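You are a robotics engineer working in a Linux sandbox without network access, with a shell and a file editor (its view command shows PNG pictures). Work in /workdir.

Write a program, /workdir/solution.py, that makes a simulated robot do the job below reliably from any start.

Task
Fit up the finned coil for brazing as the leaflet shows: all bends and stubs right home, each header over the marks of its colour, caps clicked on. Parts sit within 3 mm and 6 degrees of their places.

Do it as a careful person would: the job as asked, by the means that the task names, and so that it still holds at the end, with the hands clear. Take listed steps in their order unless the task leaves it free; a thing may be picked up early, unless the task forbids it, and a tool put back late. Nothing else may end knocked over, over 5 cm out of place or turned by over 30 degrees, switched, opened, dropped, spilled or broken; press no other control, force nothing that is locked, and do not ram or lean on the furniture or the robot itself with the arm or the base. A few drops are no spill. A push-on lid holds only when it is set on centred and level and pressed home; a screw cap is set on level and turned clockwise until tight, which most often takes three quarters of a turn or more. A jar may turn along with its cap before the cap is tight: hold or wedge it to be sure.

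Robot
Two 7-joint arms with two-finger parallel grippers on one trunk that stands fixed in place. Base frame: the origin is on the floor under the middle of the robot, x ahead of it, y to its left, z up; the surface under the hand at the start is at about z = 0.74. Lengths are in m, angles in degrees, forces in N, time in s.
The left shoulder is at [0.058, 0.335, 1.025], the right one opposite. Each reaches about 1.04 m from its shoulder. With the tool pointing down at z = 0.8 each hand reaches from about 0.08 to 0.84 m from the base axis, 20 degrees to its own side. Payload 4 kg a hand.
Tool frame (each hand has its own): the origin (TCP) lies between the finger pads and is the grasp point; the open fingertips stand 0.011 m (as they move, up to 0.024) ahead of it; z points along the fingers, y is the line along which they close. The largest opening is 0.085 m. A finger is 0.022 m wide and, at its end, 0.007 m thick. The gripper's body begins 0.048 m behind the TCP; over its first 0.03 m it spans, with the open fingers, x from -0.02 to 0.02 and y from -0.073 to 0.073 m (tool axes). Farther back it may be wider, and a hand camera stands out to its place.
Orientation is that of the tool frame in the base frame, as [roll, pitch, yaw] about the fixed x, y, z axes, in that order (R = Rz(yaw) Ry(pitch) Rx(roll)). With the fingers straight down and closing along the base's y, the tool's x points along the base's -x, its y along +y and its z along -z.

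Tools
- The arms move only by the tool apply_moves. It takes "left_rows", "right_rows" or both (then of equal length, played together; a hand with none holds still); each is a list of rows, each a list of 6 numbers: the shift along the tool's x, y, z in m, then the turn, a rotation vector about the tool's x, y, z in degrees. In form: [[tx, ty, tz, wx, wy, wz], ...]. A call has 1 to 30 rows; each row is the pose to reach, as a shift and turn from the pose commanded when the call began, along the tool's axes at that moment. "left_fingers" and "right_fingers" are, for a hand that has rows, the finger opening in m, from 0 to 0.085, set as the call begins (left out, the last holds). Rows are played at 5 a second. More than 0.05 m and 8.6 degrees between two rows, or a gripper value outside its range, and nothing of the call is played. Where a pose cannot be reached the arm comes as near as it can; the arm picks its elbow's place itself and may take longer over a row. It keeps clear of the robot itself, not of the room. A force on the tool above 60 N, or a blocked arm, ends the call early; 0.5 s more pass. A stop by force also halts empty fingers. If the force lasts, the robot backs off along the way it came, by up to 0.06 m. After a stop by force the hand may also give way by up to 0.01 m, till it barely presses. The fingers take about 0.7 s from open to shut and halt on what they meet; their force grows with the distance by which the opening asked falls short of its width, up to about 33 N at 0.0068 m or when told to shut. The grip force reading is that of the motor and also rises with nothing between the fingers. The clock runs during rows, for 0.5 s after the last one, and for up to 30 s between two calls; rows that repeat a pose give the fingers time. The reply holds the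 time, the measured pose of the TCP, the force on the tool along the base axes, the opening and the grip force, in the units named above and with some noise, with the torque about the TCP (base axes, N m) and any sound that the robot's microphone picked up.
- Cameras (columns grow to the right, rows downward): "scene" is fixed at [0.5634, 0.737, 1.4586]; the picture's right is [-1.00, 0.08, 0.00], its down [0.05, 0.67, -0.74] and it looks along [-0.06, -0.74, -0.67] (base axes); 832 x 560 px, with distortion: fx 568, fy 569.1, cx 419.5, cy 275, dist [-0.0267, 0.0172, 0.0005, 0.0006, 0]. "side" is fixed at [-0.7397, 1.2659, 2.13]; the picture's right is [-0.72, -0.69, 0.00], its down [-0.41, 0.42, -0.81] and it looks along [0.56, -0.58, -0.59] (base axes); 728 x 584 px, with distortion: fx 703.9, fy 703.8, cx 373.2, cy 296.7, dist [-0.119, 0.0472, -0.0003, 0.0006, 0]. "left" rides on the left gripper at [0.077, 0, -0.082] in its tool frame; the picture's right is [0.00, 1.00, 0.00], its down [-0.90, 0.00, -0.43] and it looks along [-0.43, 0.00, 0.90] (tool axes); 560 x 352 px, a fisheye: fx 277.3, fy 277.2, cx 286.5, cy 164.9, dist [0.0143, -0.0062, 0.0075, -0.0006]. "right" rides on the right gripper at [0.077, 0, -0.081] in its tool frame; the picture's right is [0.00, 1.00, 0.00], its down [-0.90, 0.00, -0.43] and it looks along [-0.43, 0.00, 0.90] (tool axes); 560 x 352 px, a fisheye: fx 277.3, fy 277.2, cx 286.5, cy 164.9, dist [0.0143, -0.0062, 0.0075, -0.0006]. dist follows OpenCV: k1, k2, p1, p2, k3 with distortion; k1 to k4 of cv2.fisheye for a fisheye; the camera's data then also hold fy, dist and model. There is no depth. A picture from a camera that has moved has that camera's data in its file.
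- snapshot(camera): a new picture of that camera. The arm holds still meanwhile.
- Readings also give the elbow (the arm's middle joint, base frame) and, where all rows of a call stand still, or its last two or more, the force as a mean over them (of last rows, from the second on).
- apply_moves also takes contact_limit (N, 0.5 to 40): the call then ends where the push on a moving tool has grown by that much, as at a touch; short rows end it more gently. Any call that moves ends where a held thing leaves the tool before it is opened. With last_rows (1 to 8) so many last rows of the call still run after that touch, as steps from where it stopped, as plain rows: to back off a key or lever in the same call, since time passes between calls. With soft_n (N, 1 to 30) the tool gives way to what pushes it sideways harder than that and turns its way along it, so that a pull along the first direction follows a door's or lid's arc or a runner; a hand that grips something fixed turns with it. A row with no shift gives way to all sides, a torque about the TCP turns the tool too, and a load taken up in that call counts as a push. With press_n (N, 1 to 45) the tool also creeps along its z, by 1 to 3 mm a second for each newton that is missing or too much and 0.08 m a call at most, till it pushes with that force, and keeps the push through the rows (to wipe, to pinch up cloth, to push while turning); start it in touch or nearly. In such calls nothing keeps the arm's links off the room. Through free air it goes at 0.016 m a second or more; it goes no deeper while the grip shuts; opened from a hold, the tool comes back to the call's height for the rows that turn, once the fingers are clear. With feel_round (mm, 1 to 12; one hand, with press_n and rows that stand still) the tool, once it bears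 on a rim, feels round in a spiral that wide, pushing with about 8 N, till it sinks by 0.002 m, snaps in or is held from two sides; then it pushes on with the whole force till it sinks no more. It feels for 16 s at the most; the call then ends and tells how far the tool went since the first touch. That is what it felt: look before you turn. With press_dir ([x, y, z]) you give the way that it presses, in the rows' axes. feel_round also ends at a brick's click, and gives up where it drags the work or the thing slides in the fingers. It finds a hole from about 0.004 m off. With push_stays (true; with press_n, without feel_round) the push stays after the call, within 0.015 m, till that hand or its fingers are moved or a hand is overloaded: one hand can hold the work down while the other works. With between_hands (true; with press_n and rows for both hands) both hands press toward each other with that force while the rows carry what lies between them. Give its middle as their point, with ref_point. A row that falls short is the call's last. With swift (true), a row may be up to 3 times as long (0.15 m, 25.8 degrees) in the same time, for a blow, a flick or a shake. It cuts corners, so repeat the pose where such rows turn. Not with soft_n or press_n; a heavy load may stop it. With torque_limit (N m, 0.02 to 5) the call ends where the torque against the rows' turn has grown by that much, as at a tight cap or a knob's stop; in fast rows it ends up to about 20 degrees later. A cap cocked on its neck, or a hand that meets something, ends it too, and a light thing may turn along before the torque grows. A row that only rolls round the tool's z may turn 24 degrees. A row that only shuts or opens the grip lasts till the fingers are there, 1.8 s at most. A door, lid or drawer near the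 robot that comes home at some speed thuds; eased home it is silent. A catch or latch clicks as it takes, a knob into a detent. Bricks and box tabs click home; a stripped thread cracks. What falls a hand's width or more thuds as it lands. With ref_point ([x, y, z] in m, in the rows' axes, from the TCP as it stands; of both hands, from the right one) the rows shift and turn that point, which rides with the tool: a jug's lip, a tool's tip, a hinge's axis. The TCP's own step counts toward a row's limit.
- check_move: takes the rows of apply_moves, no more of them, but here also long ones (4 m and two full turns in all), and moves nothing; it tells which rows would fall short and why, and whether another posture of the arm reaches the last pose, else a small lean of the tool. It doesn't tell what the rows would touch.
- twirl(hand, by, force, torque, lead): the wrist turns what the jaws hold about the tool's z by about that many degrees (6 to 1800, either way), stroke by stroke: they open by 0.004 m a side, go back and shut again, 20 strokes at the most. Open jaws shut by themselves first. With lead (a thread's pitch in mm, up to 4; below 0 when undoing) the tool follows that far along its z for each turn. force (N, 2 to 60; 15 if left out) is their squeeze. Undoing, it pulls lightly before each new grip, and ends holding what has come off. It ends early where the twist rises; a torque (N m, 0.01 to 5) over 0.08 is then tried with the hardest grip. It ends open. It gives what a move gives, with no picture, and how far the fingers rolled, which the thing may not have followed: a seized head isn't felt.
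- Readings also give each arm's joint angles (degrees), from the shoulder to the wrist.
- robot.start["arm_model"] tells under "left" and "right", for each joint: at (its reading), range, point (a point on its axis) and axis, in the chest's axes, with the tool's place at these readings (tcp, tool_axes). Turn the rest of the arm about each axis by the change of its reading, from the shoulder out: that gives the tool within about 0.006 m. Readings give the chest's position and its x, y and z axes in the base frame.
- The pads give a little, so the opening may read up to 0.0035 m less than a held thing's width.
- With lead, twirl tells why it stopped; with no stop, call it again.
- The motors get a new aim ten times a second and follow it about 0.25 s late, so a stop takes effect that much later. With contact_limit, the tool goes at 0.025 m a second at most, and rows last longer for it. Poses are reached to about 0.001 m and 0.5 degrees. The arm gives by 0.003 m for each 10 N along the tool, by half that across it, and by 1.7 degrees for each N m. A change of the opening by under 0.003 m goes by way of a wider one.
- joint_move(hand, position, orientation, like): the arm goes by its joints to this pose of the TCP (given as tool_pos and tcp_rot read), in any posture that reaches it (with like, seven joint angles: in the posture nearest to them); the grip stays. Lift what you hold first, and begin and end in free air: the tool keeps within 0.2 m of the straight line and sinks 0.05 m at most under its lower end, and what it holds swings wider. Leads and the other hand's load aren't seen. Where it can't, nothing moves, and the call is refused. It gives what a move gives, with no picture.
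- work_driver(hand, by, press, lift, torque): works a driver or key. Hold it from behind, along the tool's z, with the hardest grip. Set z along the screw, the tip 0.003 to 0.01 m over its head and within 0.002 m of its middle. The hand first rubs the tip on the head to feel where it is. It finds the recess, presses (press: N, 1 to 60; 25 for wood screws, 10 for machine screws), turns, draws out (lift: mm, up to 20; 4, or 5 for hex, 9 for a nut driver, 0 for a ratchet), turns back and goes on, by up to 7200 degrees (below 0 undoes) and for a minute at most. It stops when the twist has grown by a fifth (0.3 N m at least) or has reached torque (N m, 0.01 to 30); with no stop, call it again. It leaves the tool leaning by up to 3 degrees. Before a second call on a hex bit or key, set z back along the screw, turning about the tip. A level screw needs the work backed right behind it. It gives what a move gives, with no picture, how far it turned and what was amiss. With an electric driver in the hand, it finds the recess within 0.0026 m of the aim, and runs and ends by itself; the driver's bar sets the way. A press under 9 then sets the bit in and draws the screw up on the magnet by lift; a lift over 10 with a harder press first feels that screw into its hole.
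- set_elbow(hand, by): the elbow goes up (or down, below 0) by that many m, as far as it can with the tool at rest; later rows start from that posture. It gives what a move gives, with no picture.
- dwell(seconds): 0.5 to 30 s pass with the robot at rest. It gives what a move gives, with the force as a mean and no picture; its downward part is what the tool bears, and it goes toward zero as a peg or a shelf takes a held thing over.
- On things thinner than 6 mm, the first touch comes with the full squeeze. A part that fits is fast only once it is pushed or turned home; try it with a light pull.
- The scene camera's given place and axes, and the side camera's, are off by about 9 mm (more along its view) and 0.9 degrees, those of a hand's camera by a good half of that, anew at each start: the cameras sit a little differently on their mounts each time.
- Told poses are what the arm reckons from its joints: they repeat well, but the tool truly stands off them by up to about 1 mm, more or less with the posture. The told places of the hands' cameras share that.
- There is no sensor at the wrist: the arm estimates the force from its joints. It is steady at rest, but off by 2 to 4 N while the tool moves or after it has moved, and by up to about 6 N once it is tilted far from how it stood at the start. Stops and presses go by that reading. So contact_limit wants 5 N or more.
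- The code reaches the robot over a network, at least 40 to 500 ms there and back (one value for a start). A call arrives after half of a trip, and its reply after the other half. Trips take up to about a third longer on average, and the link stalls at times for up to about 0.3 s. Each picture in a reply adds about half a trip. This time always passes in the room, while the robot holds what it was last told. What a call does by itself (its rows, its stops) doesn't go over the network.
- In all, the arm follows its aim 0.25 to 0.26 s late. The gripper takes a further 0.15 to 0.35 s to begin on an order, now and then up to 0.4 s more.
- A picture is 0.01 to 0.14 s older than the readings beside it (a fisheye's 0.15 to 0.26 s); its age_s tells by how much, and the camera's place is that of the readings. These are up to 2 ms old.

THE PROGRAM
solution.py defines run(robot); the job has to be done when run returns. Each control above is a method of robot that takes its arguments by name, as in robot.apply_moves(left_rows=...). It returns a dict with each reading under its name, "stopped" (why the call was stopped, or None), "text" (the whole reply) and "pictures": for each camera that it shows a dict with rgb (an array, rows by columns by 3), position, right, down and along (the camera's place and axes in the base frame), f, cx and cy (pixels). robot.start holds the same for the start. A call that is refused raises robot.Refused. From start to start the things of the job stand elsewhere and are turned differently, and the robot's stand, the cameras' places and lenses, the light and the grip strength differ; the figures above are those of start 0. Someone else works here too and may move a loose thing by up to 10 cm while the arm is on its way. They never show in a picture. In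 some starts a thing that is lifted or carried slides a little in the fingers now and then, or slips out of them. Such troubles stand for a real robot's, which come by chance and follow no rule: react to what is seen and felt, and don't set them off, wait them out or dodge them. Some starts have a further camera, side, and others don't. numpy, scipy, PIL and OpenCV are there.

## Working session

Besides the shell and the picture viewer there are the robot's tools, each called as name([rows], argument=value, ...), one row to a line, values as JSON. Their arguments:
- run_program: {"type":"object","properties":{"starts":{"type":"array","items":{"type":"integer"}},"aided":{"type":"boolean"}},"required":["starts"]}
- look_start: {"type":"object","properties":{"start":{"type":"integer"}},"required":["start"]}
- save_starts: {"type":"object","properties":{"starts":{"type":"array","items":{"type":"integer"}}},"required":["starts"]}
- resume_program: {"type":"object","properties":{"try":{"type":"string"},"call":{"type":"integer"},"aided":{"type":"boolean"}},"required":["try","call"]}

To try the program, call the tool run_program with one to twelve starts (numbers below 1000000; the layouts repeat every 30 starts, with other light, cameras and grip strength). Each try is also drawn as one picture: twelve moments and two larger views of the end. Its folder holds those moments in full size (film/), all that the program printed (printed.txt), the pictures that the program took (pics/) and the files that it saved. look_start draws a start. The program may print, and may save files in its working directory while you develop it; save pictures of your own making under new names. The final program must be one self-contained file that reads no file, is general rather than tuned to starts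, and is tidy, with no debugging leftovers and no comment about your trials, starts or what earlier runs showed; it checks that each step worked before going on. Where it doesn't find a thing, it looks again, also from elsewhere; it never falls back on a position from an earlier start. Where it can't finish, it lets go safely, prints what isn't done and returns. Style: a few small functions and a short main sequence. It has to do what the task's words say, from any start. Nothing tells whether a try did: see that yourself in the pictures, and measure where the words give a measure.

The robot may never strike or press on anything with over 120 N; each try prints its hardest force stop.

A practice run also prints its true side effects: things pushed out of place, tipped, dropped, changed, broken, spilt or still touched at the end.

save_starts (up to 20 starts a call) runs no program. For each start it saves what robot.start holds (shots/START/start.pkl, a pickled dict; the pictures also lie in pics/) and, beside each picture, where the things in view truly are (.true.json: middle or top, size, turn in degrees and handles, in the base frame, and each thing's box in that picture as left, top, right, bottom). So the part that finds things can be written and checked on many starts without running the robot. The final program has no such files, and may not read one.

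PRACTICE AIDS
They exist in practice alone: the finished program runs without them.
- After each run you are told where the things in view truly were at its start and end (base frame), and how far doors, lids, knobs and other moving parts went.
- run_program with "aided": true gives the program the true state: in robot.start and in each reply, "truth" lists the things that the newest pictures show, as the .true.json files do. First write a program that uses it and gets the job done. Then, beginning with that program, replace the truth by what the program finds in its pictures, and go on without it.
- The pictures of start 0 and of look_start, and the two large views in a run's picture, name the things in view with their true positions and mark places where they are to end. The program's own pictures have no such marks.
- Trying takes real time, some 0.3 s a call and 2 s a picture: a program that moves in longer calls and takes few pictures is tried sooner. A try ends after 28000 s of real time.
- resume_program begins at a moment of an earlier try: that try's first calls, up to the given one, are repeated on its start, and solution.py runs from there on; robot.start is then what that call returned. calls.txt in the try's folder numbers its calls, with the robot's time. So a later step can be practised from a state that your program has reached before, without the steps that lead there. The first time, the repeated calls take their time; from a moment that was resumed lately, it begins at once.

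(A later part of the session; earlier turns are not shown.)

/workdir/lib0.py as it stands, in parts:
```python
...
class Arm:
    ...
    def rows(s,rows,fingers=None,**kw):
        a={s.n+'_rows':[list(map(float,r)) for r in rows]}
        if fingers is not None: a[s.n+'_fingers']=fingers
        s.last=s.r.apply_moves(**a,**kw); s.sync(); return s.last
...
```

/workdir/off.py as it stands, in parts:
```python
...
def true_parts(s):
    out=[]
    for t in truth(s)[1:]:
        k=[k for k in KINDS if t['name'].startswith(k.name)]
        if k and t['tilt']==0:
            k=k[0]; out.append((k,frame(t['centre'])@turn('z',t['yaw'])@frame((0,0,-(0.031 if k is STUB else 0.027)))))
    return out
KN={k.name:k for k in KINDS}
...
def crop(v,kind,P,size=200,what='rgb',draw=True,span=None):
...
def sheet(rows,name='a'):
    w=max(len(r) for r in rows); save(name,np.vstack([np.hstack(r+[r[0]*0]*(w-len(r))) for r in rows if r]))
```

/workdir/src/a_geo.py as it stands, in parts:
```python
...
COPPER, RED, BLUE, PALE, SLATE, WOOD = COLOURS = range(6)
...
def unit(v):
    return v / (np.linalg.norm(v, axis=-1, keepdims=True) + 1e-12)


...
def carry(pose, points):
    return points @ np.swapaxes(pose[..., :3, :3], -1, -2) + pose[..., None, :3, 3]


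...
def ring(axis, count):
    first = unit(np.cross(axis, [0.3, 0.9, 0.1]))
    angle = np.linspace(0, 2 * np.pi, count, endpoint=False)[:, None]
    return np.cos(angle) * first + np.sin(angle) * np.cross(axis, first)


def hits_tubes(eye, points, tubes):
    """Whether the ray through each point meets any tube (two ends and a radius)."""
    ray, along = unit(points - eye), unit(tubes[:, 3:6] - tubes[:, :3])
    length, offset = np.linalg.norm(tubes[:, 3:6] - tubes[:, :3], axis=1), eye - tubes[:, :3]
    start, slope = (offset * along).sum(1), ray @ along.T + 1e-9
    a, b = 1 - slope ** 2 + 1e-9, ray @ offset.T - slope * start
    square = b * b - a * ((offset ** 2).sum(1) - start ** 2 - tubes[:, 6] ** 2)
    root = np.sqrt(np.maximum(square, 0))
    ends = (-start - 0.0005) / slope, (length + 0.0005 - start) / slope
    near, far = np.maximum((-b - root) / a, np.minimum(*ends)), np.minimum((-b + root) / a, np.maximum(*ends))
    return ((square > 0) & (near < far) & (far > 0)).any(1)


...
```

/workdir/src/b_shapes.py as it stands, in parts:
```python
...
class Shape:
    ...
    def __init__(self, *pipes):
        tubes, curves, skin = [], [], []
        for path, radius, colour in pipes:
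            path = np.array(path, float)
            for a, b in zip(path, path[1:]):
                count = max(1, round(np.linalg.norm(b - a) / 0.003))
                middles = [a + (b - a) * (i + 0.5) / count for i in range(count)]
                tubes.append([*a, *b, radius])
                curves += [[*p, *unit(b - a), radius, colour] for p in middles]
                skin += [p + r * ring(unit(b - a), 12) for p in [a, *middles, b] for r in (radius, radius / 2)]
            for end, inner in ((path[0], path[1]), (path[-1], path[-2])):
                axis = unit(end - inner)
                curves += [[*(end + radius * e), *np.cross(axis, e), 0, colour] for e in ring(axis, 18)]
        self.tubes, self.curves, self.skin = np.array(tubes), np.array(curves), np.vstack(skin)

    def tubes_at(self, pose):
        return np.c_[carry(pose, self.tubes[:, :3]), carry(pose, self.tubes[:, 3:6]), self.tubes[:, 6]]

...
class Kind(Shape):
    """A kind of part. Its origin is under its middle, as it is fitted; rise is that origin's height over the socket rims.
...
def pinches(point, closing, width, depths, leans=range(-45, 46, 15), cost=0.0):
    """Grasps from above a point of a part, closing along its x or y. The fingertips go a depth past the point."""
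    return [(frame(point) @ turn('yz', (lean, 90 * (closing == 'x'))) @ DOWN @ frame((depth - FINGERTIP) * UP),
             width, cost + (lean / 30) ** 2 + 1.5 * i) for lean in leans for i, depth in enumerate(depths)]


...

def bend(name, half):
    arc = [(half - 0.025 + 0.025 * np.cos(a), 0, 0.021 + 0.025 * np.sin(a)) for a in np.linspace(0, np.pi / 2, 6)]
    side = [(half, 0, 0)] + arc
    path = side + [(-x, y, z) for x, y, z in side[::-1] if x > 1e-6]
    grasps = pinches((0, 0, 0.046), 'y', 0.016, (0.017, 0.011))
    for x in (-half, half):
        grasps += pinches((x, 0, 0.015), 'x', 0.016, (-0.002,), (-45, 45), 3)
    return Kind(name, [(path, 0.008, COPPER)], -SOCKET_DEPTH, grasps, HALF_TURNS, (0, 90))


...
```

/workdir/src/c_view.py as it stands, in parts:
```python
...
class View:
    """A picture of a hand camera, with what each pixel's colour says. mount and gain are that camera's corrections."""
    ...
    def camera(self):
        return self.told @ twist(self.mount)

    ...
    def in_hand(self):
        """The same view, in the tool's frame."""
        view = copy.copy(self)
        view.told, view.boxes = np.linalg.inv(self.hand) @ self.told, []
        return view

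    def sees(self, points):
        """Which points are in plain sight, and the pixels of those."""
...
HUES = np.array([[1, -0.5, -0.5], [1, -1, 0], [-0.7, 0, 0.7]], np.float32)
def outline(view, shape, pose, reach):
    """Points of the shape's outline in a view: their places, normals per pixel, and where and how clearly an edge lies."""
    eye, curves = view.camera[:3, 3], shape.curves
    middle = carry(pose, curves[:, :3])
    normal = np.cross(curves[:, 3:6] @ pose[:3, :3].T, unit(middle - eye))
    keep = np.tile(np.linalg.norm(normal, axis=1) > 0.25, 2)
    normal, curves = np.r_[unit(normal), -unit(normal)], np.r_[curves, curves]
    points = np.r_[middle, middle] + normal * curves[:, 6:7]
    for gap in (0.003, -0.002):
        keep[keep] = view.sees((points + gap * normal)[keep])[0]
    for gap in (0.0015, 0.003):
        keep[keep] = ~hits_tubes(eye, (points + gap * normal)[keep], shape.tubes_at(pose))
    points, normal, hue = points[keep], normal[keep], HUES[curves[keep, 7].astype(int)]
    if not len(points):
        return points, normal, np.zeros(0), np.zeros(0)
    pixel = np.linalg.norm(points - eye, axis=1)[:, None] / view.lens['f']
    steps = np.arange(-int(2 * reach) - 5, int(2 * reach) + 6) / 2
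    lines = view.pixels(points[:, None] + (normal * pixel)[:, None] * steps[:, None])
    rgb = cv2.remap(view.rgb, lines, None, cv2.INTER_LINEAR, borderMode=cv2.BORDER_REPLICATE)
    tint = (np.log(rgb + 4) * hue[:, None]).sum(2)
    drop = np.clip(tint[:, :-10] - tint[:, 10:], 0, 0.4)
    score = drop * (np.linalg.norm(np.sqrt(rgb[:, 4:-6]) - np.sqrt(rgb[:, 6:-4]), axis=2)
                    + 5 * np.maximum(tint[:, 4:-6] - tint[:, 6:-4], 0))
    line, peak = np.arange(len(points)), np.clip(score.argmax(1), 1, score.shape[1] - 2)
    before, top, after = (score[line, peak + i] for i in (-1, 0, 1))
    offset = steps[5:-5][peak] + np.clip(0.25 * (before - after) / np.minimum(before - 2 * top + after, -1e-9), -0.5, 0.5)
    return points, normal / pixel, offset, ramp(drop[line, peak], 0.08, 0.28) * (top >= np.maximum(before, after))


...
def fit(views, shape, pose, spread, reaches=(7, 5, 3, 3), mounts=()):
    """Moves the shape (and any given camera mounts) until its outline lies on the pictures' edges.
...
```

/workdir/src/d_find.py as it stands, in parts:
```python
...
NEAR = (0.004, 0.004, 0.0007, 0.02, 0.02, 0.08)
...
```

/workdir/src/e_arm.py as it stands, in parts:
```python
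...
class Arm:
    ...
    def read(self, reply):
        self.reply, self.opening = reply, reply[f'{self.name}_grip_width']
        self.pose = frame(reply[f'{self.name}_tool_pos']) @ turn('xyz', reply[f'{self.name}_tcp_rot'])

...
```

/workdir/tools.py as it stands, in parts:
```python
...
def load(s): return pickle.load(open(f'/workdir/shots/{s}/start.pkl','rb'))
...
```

```bash
cd /workdir; head -70 runs/012_start0/dev.txt | cut -c1-220; echo ...; grep -v '^      ' runs/012_start0/dev.txt | grep -v 'is_home.*v\*' | tail -n +18 | cut -c1-200; tail -3 runs/012_start0/calls.txt
```

```text
   find_work coil v* share 0.91 d [-0.1 -1.4 -0.  -0.   0.  -0.1] 
SURVEY v0-23 filled 0 loose 20 real 96 [('blue header', [0.702, -0.351, 0.746], 6)]
seat 0 long bend right cost 8.4 direct True from [ 0.4301 -0.293   0.7487] lean 0 tool lean 0/0 home z 0.8825 real 96
   pick long bend v24 share 0.98 d [-0.2  3.8  0.  -0.1 -0.4 -0.7] gap 3.9
      133.3 pick/grip [ 0.4295 -0.2889  0.8016] F [1.3, 1.4, 2.6] w 0.0152  
   present long bend v25 share 0.91 d [ 0.6  0.2 -0.2 -0.1  0.4  0. ] gap 0.7
   insert coil v25 share 0.90 d [ 0.4 -0.3 -0.   0.   0.   0. ] 
      144.7 insert [0.5191 0.1214 0.8965] F [0.2, 1.2, 0.8] w 0.0152 stopped in row 7 (right hand): the force on the tool changed by as much as was asked; the commanded pose now lies on the row's line, as far along as th
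      152.4 insert/press [0.5144 0.1171 0.8824] F [1.6, 1.1, 1.5] w 0.0152 stopped in row 4 (right hand): it sank and bears again, or is held from two sides; the commanded pose is now the measured one 
      153.8 insert/press [0.5147 0.1171 0.8823] F [-2.3, -3.0, 18.7] w 0.0152  
      155.8 insert/release/grip [0.5146 0.117  0.8825] F [-0.2, 1.5, 0.4] w 0.0352  
   is_home long bend v26 share 0.84 d [ 1.2  0.5 -0.2  0.   0.  -0.1] gap 1.3
seat 1 long bend right cost 8.0 direct True from [ 0.488  -0.2912  0.7487] lean 0 tool lean 0/0 home z 0.8825 real 144
   pick long bend v27 share 0.87 d [-0.5 -0.3 -0.   0.  -0.2 -0. ] gap 0.7
      168.6 pick/grip [ 0.4866 -0.2908  0.8008] F [0.1, 2.5, 0.6] w 0.0152  
   present long bend v28 share 0.71 d [ 0.3  1.9  0.4  0.2 -0.8  0.1] gap 2.2
   insert coil v28 share 0.90 d [ 0.4  0.1 -0.  -0.   0.  -0. ] 
      183.2 insert [ 0.5775 -0.0289  0.8817] F [-2.2, 1.4, 2.5] w 0.0152  
      184.6 insert/press [ 0.5777 -0.0281  0.8812] F [-6.6, -3.1, 19.3] w 0.0152  
      186.6 insert/release/grip [ 0.5775 -0.0282  0.8814] F [0.5, 1.1, 1.9] w 0.0352  
   is_home long bend v29 share 0.79 d [-0.7  0.9  0.   0.  -0.  -0.5] gap 1.2
seat 2 short bend left cost 8.0 direct True from [0.5353 0.2655 0.7496] lean 0 tool lean 0/0 home z 0.8825 real 175
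   pick short bend v30 share 0.96 d [ 0.   4.8  0.  -0.  -0.1 -1.1] gap 4.9
      204.2 pick/grip [0.5348 0.2709 0.8027] F [0.3, 0.0, 2.0] w 0.0152  
   present short bend v31 share 0.84 d [-1.9  0.3 -0.9  0.   1.9  0. ] gap 3.0
   insert coil v31 share 0.78 d [-1.7  0.1  0.   0.   0.  -0.1] 
      209.8 insert [0.6434 0.1236 0.8984] F [1.2, -0.7, 0.4] w 0.0152 stopped in row 6 (left hand): the force on the tool changed by as much as was asked; the commanded pose now lies on the row's line, as far along as th
      223.9 insert/press [0.6425 0.1309 0.8835] F [0.8, -1.5, 2.2] w 0.0152 stopped in row 4 (left hand): it sank and bears again, or is held from two sides; the commanded pose is now the measured one 
      225.2 insert/press [0.6428 0.1309 0.8833] F [-4.7, 0.8, 18.9] w 0.0152  
      226.8 insert/release/grip [0.6434 0.1308 0.8832] F [0.0, -0.9, 1.6] w 0.0356  
   is_home short bend v32 share 0.73 d [ 0.7 -1.3  0.2 -0.   0.   1. ] gap 1.7
seat 3 short bend left cost 8.0 direct True from [0.6601 0.3637 0.7492] lean 0 tool lean 0/0 home z 0.8825 real 214
   pick short bend v33 share 0.93 d [ 0.6  5.   0.  -0.1  0.1 -1.2] gap 5.1
      237.3 pick/grip [0.6609 0.3683 0.802 ] F [-0.5, -1.3, 1.1] w 0.0152  
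   present short bend v34 share 0.95 d [-0.4  0.3 -0.5 -0.   0.8  0. ] gap 1.3
   insert coil v34 share 0.89 d [ 0.  -1.2 -0.   0.  -0.   0.1] 
      245.0 insert [0.5705 0.098  0.8971] F [-0.3, -0.5, 1.9] w 0.0152 stopped in row 6 (left hand): the force on the tool changed by as much as was asked; the commanded pose now lies on the row's line, as far along as t
      256.7 insert/press [0.5643 0.0988 0.883 ] F [0.5, -2.3, 1.7] w 0.0152 stopped in row 4 (left hand): it sank and bears again, or is held from two sides; the commanded pose is now the measured one 
      258.1 insert/press [0.5645 0.0984 0.8828] F [-4.4, -0.8, 19.2] w 0.0152  
      259.7 insert/release/grip [0.5653 0.0985 0.8828] F [0.0, -1.6, 1.2] w 0.0356  
   is_home short bend v35 share 0.67 d [ 1.   0.3 -0.4 -0.  -0.  -1.9] gap 1.5
seat 4 short bend left cost 8.0 direct True from [0.6587 0.2638 0.7482] lean 0 tool lean 0/0 home z 0.8825 real 248
   pick short bend v36 share 0.96 d [ 0.6  5.5  0.  -0.1 -0.1 -1.1] gap 5.6
      272.1 pick/grip [0.6588 0.2695 0.8014] F [1.1, -2.0, 1.1] w 0.0152  
   present short bend v37 share 0.92 d [-0.1  1.  -0.5  0.   0.9  0.1] gap 1.4
   insert coil v37 share 0.90 d [ 0.   0.1  0.   0.  -0.   0. ] 
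      279.5 insert [0.6232 0.0501 0.8967] F [-0.6, -1.4, 1.2] w 0.0152 stopped in row 7 (left hand): the force on the tool changed by as much as was asked; the commanded pose now lies on the row's line, as far along as t
      296.5 insert/press [0.6158 0.0507 0.8826] F [-0.3, -0.2, 1.9] w 0.0152 stopped in row 4 (left hand): it sank and bears again, or is held from two sides; the commanded pose is now the measured one 
      297.9 insert/press [0.6159 0.0504 0.8822] F [-5.9, 2.5, 19.6] w 0.0152  
      299.5 insert/release/grip [0.6166 0.0506 0.882 ] F [0.6, -0.3, 1.7] w 0.0356  
   is_home short bend v38 share 0.72 d [ 1.2 -0.   0.9  0.   0.  -1.7] gap 1.7
seat 5 short bend left cost 8.0 direct True from [0.5972 0.2644 0.7493] lean 0 tool lean 0/0 home z 0.8825 real 289
   pick short bend v39 share 0.90 d [-0.6 -5.3  0.   0.1  0.3 -1.3] gap 5.4
      310.9 pick/grip [0.5969 0.259  0.8013] F [1.2, -0.1, 2.5] w 0.0152  
   present short bend v40 share 0.95 d [-0.7  0.2 -0.7 -0.   1.5  0. ] gap 1.7
   insert coil v40 share 0.90 d [ 0.4  1.4  0.   0.  -0.   0.1] 
      320.6 insert [0.5245 0.0463 0.8968] F [1.4, -0.4, 0.5] w 0.0152 stopped in row 6 (left hand): the force on the tool changed by as much as was asked; the commanded pose now lies on the row's line, as far along as th
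      332.8 insert/press [0.517  0.0464 0.8823] F [0.6, -1.5, 1.8] w 0.0152 stopped in row 4 (left hand): it sank and bears again, or is held from two sides; the commanded pose is now the measured one 
      334.1 insert/press [0.5172 0.046  0.882 ] F [-3.8, 2.1, 20.1] w 0.0152  
      335.7 insert/release/grip [0.5181 0.046  0.8822] F [0.9, -0.1, 0.4] w 0.0356  
   is_home short bend v41 share 0.68 d [ 0.9 -0.9 -0.3  0.  -0.  -1.9] gap 1.9
seat 6 short bend left cost 8.0 direct True from [0.5985 0.3641 0.7494] lean 0 tool lean 0/0 home z 0.8825 real 322
   pick short bend v42 share 0.92 d [-0.2 -5.   0.   0.1  0.   0.3] gap 4.9
      348.3 pick/grip [0.5982 0.3587 0.802 ] F [0.0, -0.3, 0.3] w 0.0152  
   present short bend v43 share 0.84 d [-1.2 -0.3 -0.8  0.   1.7 -0. ] gap 2.2
   insert coil v43 share 0.85 d [ 0.4 -0.2  0.  -0.  -0.  -0.3] 
      359.9 insert [ 0.501  -0.0316  0.8975] F [1.2, 1.2, -0.1] w 0.0152 stopped in row 6 (left hand): the force on the tool changed by as much as was asked; the commanded pose now lies on the row's line, as far along as
      368.2 insert/press [ 0.5013 -0.0259  0.8829] F [-0.3, -1.0, 2.0] w 0.0152 stopped in row 4 (left hand): it sank and bears again, or is held from two sides; the commanded pose is now the measured one 
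      369.7 insert/press [ 0.5013 -0.0259  0.8827] F [-5.5, 3.7, 20.8] w 0.0152  
      371.3 insert/release/grip [ 0.5013 -0.0257  0.8828] F [0.8, -1.2, 1.3] w 0.0356  
...
seat 3 short bend left cost 8.0 direct True from [0.6601 0.3637 0.7492] lean 0 tool lean 0/0 home z 0.8825 real 214
   pick short bend v33 share 0.93 d [ 0.6  5.   0.  -0.1  0.1 -1.2] gap 5.1
   present short bend v34 share 0.95 d [-0.4  0.3 -0.5 -0.   0.8  0. ] gap 1.3
   insert coil v34 share 0.89 d [ 0.  -1.2 -0.   0.  -0.   0.1] 
   is_home short bend v35 share 0.67 d [ 1.   0.3 -0.4 -0.  -0.  -1.9] gap 1.5
seat 4 short bend left cost 8.0 direct True from [0.6587 0.2638 0.7482] lean 0 tool lean 0/0 home z 0.8825 real 248
   pick short bend v36 share 0.96 d [ 0.6  5.5  0.  -0.1 -0.1 -1.1] gap 5.6
   present short bend v37 share 0.92 d [-0.1  1.  -0.5  0.   0.9  0.1] gap 1.4
   insert coil v37 share 0.90 d [ 0.   0.1  0.   0.  -0.   0. ] 
   is_home short bend v38 share 0.72 d [ 1.2 -0.   0.9  0.   0.  -1.7] gap 1.7
seat 5 short bend left cost 8.0 direct True from [0.5972 0.2644 0.7493] lean 0 tool lean 0/0 home z 0.8825 real 289
   pick short bend v39 share 0.90 d [-0.6 -5.3  0.   0.1  0.3 -1.3] gap 5.4
   present short bend v40 share 0.95 d [-0.7  0.2 -0.7 -0.   1.5  0. ] gap 1.7
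   insert coil v40 share 0.90 d [ 0.4  1.4  0.   0.  -0.   0.1] 
   is_home short bend v41 share 0.68 d [ 0.9 -0.9 -0.3  0.  -0.  -1.9] gap 1.9
seat 6 short bend left cost 8.0 direct True from [0.5985 0.3641 0.7494] lean 0 tool lean 0/0 home z 0.8825 real 322
   pick short bend v42 share 0.92 d [-0.2 -5.   0.   0.1  0.   0.3] gap 4.9
   present short bend v43 share 0.84 d [-1.2 -0.3 -0.8  0.   1.7 -0. ] gap 2.2
   insert coil v43 share 0.85 d [ 0.4 -0.2  0.  -0.  -0.  -0.3] 
   is_home short bend v44 share 0.68 d [ 0.1 -1.6  0.7  0.  -0.  -0.5] gap 1.7
seat 7 short bend left cost 11.6 direct True from [0.5367 0.3645 0.7501] lean 0 tool lean 15/15 home z 0.8881 real 356
   pick short bend v45 share 0.99 d [ 0.1 -2.   0.   0.  -0.3  1. ] gap 2.1
   present short bend v46 share 0.89 d [-0.   0.2 -0.4  0.1  0.3  0. ] gap 0.7
   insert coil v46 share 0.87 d [-0.6 -0.4 -0.   0.  -0.   0.2] 
   is_home short bend v47 share 0.92 d [-2.6 -0.4  0.2  0.   0.  -0.9] gap 2.7
seat 8 short bend right cost 8.7 direct True from [0.4733 0.266  0.7494] lean 0 tool lean 15/15 home z 0.8823 real 383
   pick short bend v48 share 0.96 d [ 0.2 -2.4  0.   0.   0.5 -1.1] gap 2.5
   present short bend v49 share 0.57 d [ 5.4  0.2  2.2 -0.1 -1.2 -0. ] gap 6.1
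   insert coil v49 share 0.85 d [ 1.3 -0.3 -0.   0.  -0.  -0. ] 
   is_home short bend v50 share 0.69 d [ 0.1  1.8 -0.1  0.  -0.   0.9] gap 1.9
seat 9 short bend left cost 10.0 direct True from [0.4746 0.3659 0.7496] lean 0 tool lean 15/15 home z 0.8823 real 414
   pick short bend v51 share 0.99 d [-0.4 -2.9  0.   0.  -0.1 -0.9] gap 3.0
   present short bend v52 share 0.68 d [ 4.7  0.2  1.6  0.1 -0.6  0. ] gap 5.1
   insert coil v52 share 0.91 d [-1.3  0.4 -0.   0.   0.  -0. ] 
   is_home short bend v53 share 0.68 d [ 0.2 -1.8  0.7  0.  -0.  -2. ] gap 2.1
seat 10 short bend left cost 8.3 direct True from [0.4115 0.267  0.7498] lean 0 tool lean 0/0 home z 0.8825 real 441
   pick short bend v54 share 0.99 d [-0.4  5.2  0.  -0.1 -0.2 -0.7] gap 5.3
   present short bend v55 share 0.95 d [-0.9 -0.1 -0.8  0.   1.5 -0. ] gap 1.9
   insert coil v55 share 0.75 d [ 0.4  0.2 -0.   0.   0.  -0. ] 
   is_home short bend v56 share 0.69 d [ 0.2 -1.3  0.6  0.  -0.  -0.1] gap 1.4
seat 11 short bend left cost 8.4 direct True from [0.4127 0.3668 0.7497] lean 0 tool lean 0/0 home z 0.8825 real 476
   pick short bend v57 share 0.88 d [-0.4  5.5  0.  -0.1  0.1 -1.2] gap 5.6
   present short bend v58 share 0.84 d [-0.4  0.3 -0.6  0.1  1.   0. ] gap 1.4
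   insert coil v58 share 0.82 d [ 0.6  0.2 -0.   0.  -0.  -0.2] 
   is_home short bend v59 share 0.68 d [-0.1 -1.4 -0.   0.   0.  -1.6] gap 1.6
seat 12 stub left cost 8.0 direct True from [ 0.3953 -0.0914  0.739 ] lean 0 tool lean 0/0 home z 0.8875 real 512
   pick stub v60 share 0.73 d [-0.7 -0.6 -0.1  0.7  0.4  0. ] gap 1.4
   present stub v61 share 0.95 d [-2.  -0.3 -0.4  0.  -2.2  0. ] gap 2.0
   insert coil v61 share 0.34 d [ 0.2 -0.5 -0.  -0.  -0.   0.6] 
TROUBLE the coil is not where it was None after v 61
   find_work coil v* share 0.59 d [ 0.1 -1.7  0.  -0.   0.  -0.1] 
SURVEY v62-85 filled 12 loose 8 real 604 [('blue header', [0.702, -0.352, 0.746], 6)]
seat 12 stub left cost 9.1 direct True from [ 0.3914 -0.019   0.7389] lean 0 tool lean 0/0 home z 0.8875 real 605
   pick stub v86 share 0.60 d [ 0.2  0.3 -0.1  0.8 -0.5  0. ] gap 0.6
   present stub v87 share 0.99 d [-1.  -1.1  0.1 -0.  -1.7 -0. ] gap 1.5
   insert coil v87 share 0.32 d [ 0.4  0.1 -0.  -0.  -0.   0.3] 
TROUBLE the coil is not where it was None after v 87
   find_work coil v* share 0.59 d [-0.1 -1.7  0.  -0.   0.  -0.1] 
SURVEY v88-111 filled 12 loose 8 real 701 [('blue header', [0.702, -0.352, 0.746], 6)]
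seat 12 stub left cost 10.3 direct True from [ 0.3887 -0.0198  0.7394] lean 0 tool lean 0/0 home z 0.8875 real 701
   pick stub v112 share 0.62 d [ 0.3 -0.  -0.1  0.4 -0.8  0. ] gap 0.8
   present stub v113 share 0.99 d [-1.1 -0.3  0.1  0.  -1.7  0. ] gap 1.2
   insert coil v113 share 0.33 d [-1.5 -0.1 -0.  -0.  -0.  -0.3] 
TROUBLE the coil is not where it was None after v 113
   find_work coil v* share 0.58 d [ 0.1 -1.6  0.   0.   0.  -0.1] 
SURVEY v114-137 filled 12 loose 8 real 805 [('blue header', [0.702, -0.351, 0.746], 6)]
seat 12 stub right cost 9.9 direct True from [ 0.3902 -0.0099  0.7394] lean 0 tool lean 15/15 home z 0.8873 real 806
   pick stub v138 share 0.78 d [ 0.1 -0.7 -0.1 -0.1  0.7 -0. ] gap 1.1
   present stub v139 share 0.52 d [0.9 0.3 0.4 0.1 1.3 0. ] gap 1.1
   insert coil v139 share 0.41 d [-0.   2.1  0.   0.  -0.   2.4] 
TROUBLE the coil is not where it was None after v 139
537 1058.1 s snapshot
538 1059.0 s set_elbow
539 1060.8 s apply_moves
```

View /workdir/runs/012_start0/film.png

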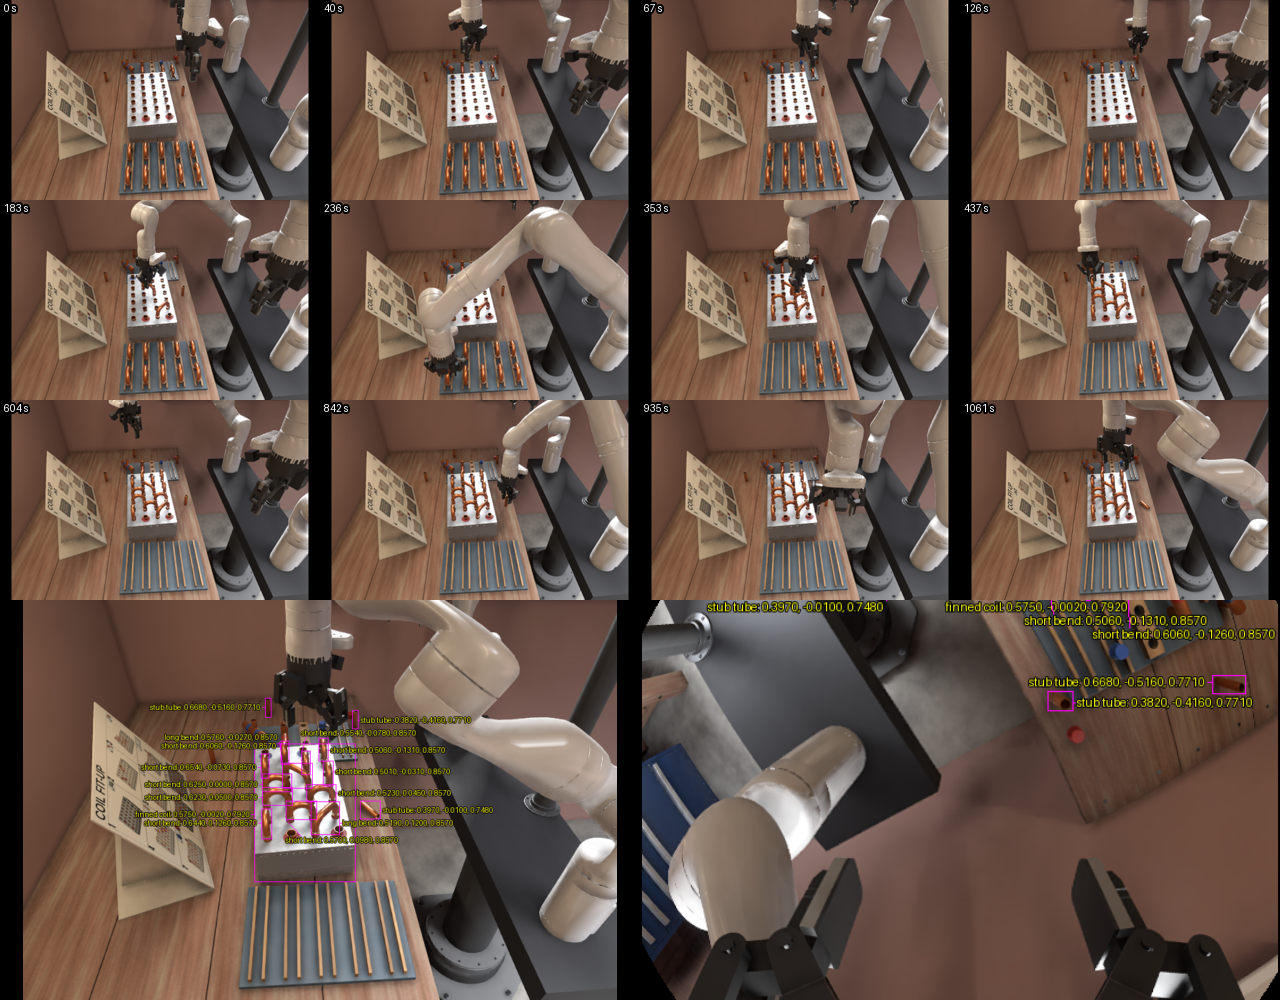

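```bash
cd /workdir && cat >> off.py <<'EOF'
def runlog(name):
    L,E=pickle.load(open(f'/workdir/runs/{name}/log.pkl','rb'))[:2]; V=[]
    class Lazy:
        def __len__(s): return len(L)
        def __getitem__(s,i):
            if isinstance(i,list): return [s[j] for j in i]
            tag,h,T,w,p,m,g=L[i]; p=dict(p); p['rgb']=cv2.imdecode(p['rgb'],1); v=View(p,T,w,m,g); v.tag=tag; v.name=h; return v
    return Lazy(),E
EOF
python3 -c "
from off import *
V,E=runlog('012_start0'); rows=[[],[],[],[]]
for e in E:
    if e[0] in('pick','present') and e[2][0] in (24,25,33,34,36,37,48,49,51,52,60,61):
        v=V[e[2][0]]; v=v.in_hand() if e[0]=='present' else v
        j=2*(e[0]=='present')
        rows[j].append(crop(v,KN[e[1]],e[3],280)); rows[j+1].append(crop(v,KN[e[1]],e[4],280))
sheet(rows)"
```

```text
(no output)
```

View /workdir/tmp/a.png

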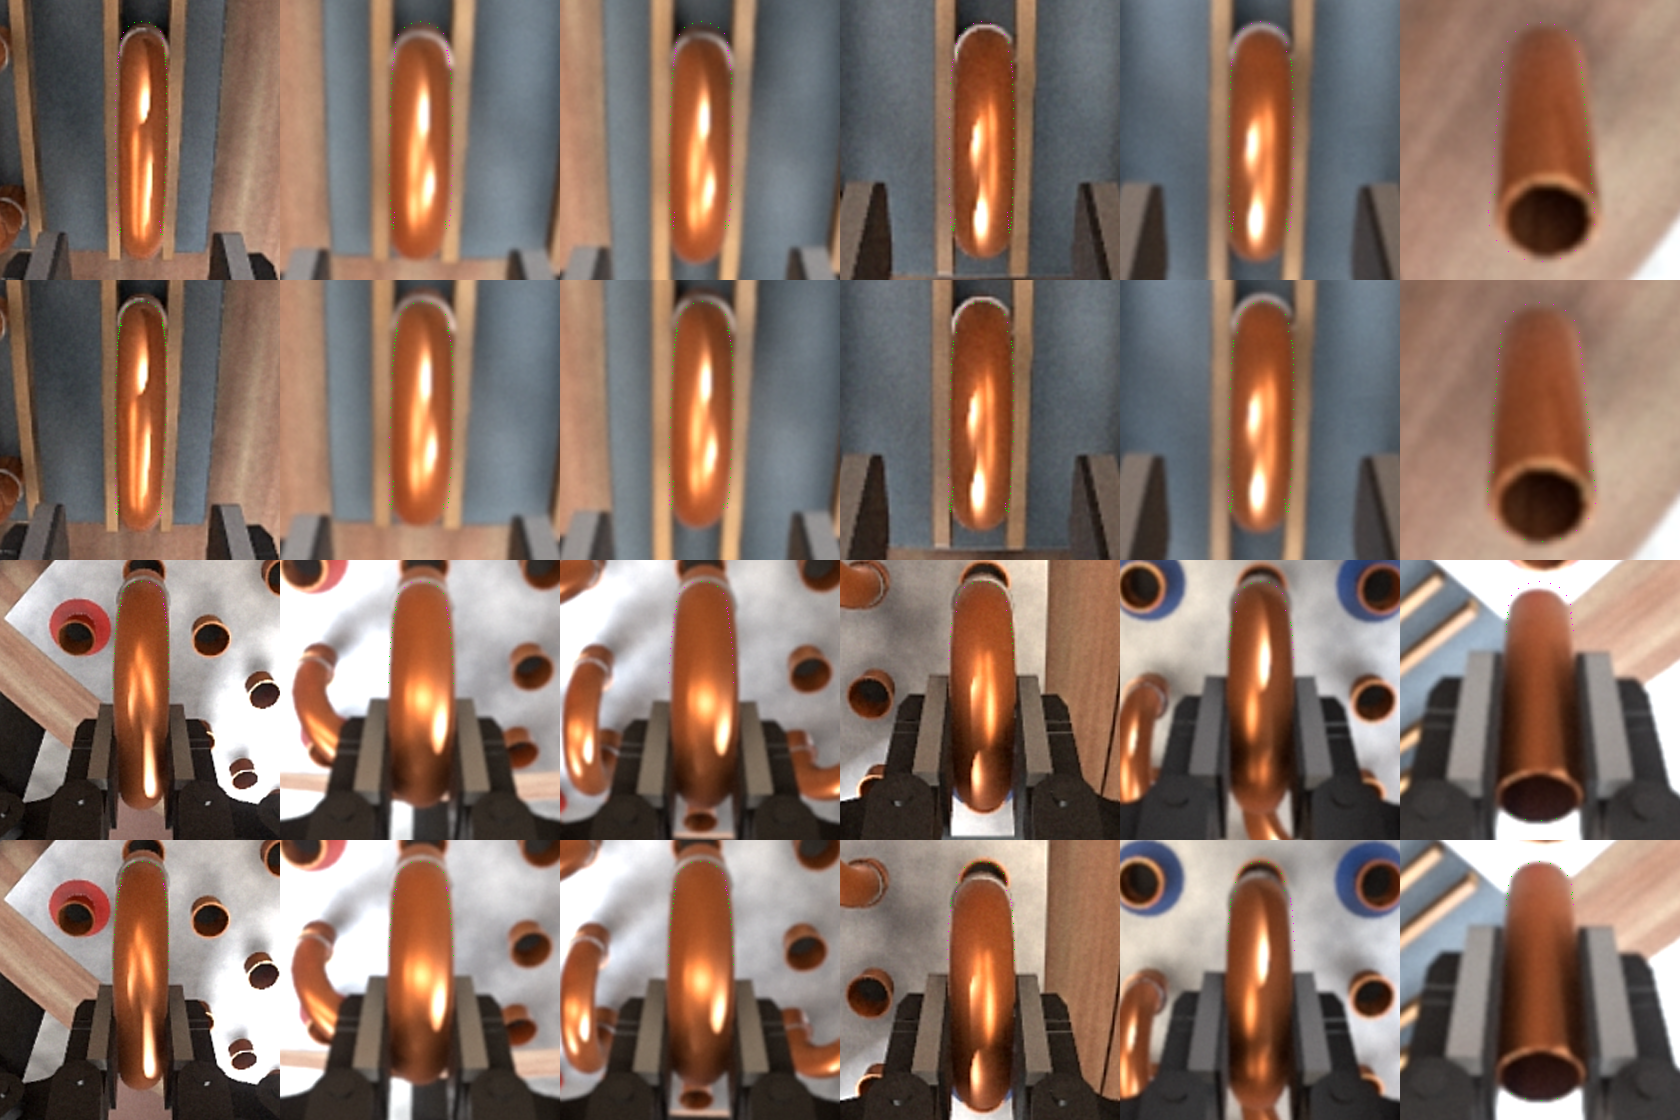

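```bash
cd /workdir && python3 - <<'EOF'
import os; os.chdir('/workdir')
def sub(f,a,b,n=1):
    s=open(f).read(); assert s.count(a)>=1,(f,a); open(f,'w').write(s.replace(a,b,n))
sub('src/a_geo.py','''def hits_tubes(eye, points, tubes):
    """Whether the ray through each point meets any tube (two ends and a radius)."""''','''def colour_seen(eye, points, tubes):
    """The colour of the first tube (two ends, radius, colour) that the ray through each point meets; -1 if it meets none."""''')
sub('src/a_geo.py','''    ends = (-start - 0.0005) / slope, (length + 0.0005 - start) / slope''','''    ends = (-start - 0.0003) / slope, (length + 0.0003 - start) / slope''')
sub('src/a_geo.py','''    return ((square > 0) & (near < far) & (far > 0)).any(1)''','''    near[(square < 0) | (near > far) | (far < 0)] = np.inf
    return np.where(np.isfinite(near.min(1)), tubes[near.argmin(1), 7], -1)''')
sub('src/b_shapes.py','tubes.append([*a, *b, radius])','tubes.append([*a, *b, radius, colour])')
sub('src/b_shapes.py','''        self.tubes, self.curves, self.skin = np.array(tubes), np.array(curves), np.vstack(skin)''','''        self.pipes, self.tubes, self.skin = pipes, np.array(tubes), np.vstack(skin)
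        self.curves = np.array([curve for curve in curves if curve[7] != PALE])''')
sub('src/b_shapes.py','self.tubes[:, 3:6]), self.tubes[:, 6]]','self.tubes[:, 3:6]), self.tubes[:, 6:]]')
sub('src/b_shapes.py','''    side = [(half, 0, 0)] + arc
    path = side + [(-x, y, z) for x, y, z in side[::-1] if x > 1e-6]
    grasps = pinches((0, 0, 0.046), 'y', 0.016, (0.017, 0.011))
    for x in (-half, half):
''','''    side = [(half, 0, RINGTOP)] + arc
    pipes = [(side + [(-x, y, z) for x, y, z in side[::-1] if x > 1e-6], 0.008, COPPER)]
    grasps = pinches((0, 0, 0.046), 'y', 0.016, (0.017, 0.011))
    for x in (-half, half):
        pipes += [([(x, 0, 0), (x, 0, 0.014)], 0.008, COPPER), ([(x, 0, 0.014), (x, 0, RINGTOP)], RINGR, PALE)]
''')
sub('src/b_shapes.py','Kind(name, [(path, 0.008, COPPER)], ','Kind(name, pipes, ')
sub('src/b_shapes.py','def bend(name','RINGTOP, RINGR = 0.016, 0.0095\n\n\ndef bend(name')
s=open('src/c_view.py').read()
i=s.index("    eye, curves = view.camera"); j=s.index("    if not len(points):")
s=s[:i]+'''    eye, curves = view.camera[:3, 3], shape.curves
    curves = np.c_[carry(pose, curves[:, :3]), curves[:, 3:6] @ pose[:3, :3].T, curves[:, 6:]]
    end_on = curves[(abs((curves[:, 3:6] * unit(curves[:, :3] - eye)).sum(1)) > 0.99) & (curves[:, 6] > 0)]
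    curves = np.vstack([curves] + [[*c[:3], *across, *c[6:]] for c in end_on for across in ring(c[3:6], 12)[:6]])
    normal = np.cross(curves[:, 3:6], unit(curves[:, :3] - eye))
    keep = np.tile(np.linalg.norm(normal, axis=1) > 0.25, 2)
    normal, curves = np.r_[unit(normal), -unit(normal)], np.r_[curves, curves]
    points, colour, tubes = curves[:, :3] + normal * curves[:, 6:7], curves[:, 7].astype(int), shape.tubes_at(pose)
    for gap in (0.002, -0.002):
        keep[keep] = view.sees((points + gap * normal)[keep])[0]
    for gap in (0.0005, 0.0015, -0.001):
        seen = colour_seen(eye, (points + gap * normal)[keep], tubes)
        keep[keep] = seen == colour[keep] if gap < 0 else (seen != colour[keep]) & (seen != RED)
    points, normal, hue = points[keep], normal[keep], HUES[colour[keep]]
'''+s[j:]
open('src/c_view.py','w').write(s)
EOF
cat > c13.py <<'EOF'
from off import *
import off
for top,r in ((.015,.0095),(.016,.0095),(.017,.0095)):
  off.RINGTOP,off.RINGR=top,r; K={'long bend':bend('long bend',.025*2**.5),'short bend':bend('short bend',.025)}; D=[]; rows=[[],[]]
  for s in (0,4):
    V,E=runlog(f'012_start{s}'); tp=true_parts(s)
    for e in E:
        if e[0]=='pick' and 'bend' in e[1]:
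            v=V[e[2][0]]; k=K[e[1]]; P,sh=fit([v],k,e[3],NEAR,(8,5,3,3))
            t=min([q for _,q in tp],key=lambda q:np.linalg.norm(q[:3,3]-P[:3,3]))
            D.append(np.r_[(P[:3,3]-t[:3,3])@v.hand[:3,:3]*1e3,(e[3][:3,3]-t[:3,3])@v.hand[:3,:3]*1e3,sh])
            if len(D)%4==1: rows[0].append(crop(v,k,t,280)); rows[1].append(crop(v,k,P,280))
  D=np.array(D); print(top,D.mean(0),D.std(0),D[:,0].round(1))
  if top==.016: sheet(rows)
EOF
python3 c13.py
```

```text
0.015 [-0.597  0.334 -0.117  0.227  0.081 -0.182  0.934] [1.066 0.821 0.637 0.947 0.719 0.583 0.047] [-1.5 -1.2 -1.3 -0.5 -1.2 -1.8 -1.9 -1.1 -0.2 -1.2 -1.2 -0.6 -0.6 -2.1  1.3  0.6 -0.1  1.   1.3  0.5 -2.4 -1.2  0.2  0.6]
0.016 [-0.478  0.333 -0.137  0.227  0.081 -0.182  0.925] [1.074 0.822 0.621 0.947 0.719 0.583 0.052] [-1.4 -1.  -1.2 -0.2 -1.1 -1.7 -1.8 -1.  -0.1 -1.1 -1.1 -0.4 -0.6 -2.   1.5  0.7 -0.   1.2  1.5  0.6 -2.3 -1.   0.3  0.8]
0.017 [-0.36   0.336 -0.163  0.227  0.081 -0.182  0.926] [1.074 0.813 0.611 0.947 0.719 0.583 0.054] [-1.3 -0.9 -1.1  0.1 -0.8 -1.5 -1.6 -1.  -0.1 -1.1 -0.9 -0.2 -0.6 -1.9  1.7  0.9 -0.   1.3  1.6  0.6 -2.2 -0.9  0.4  0.9]
```

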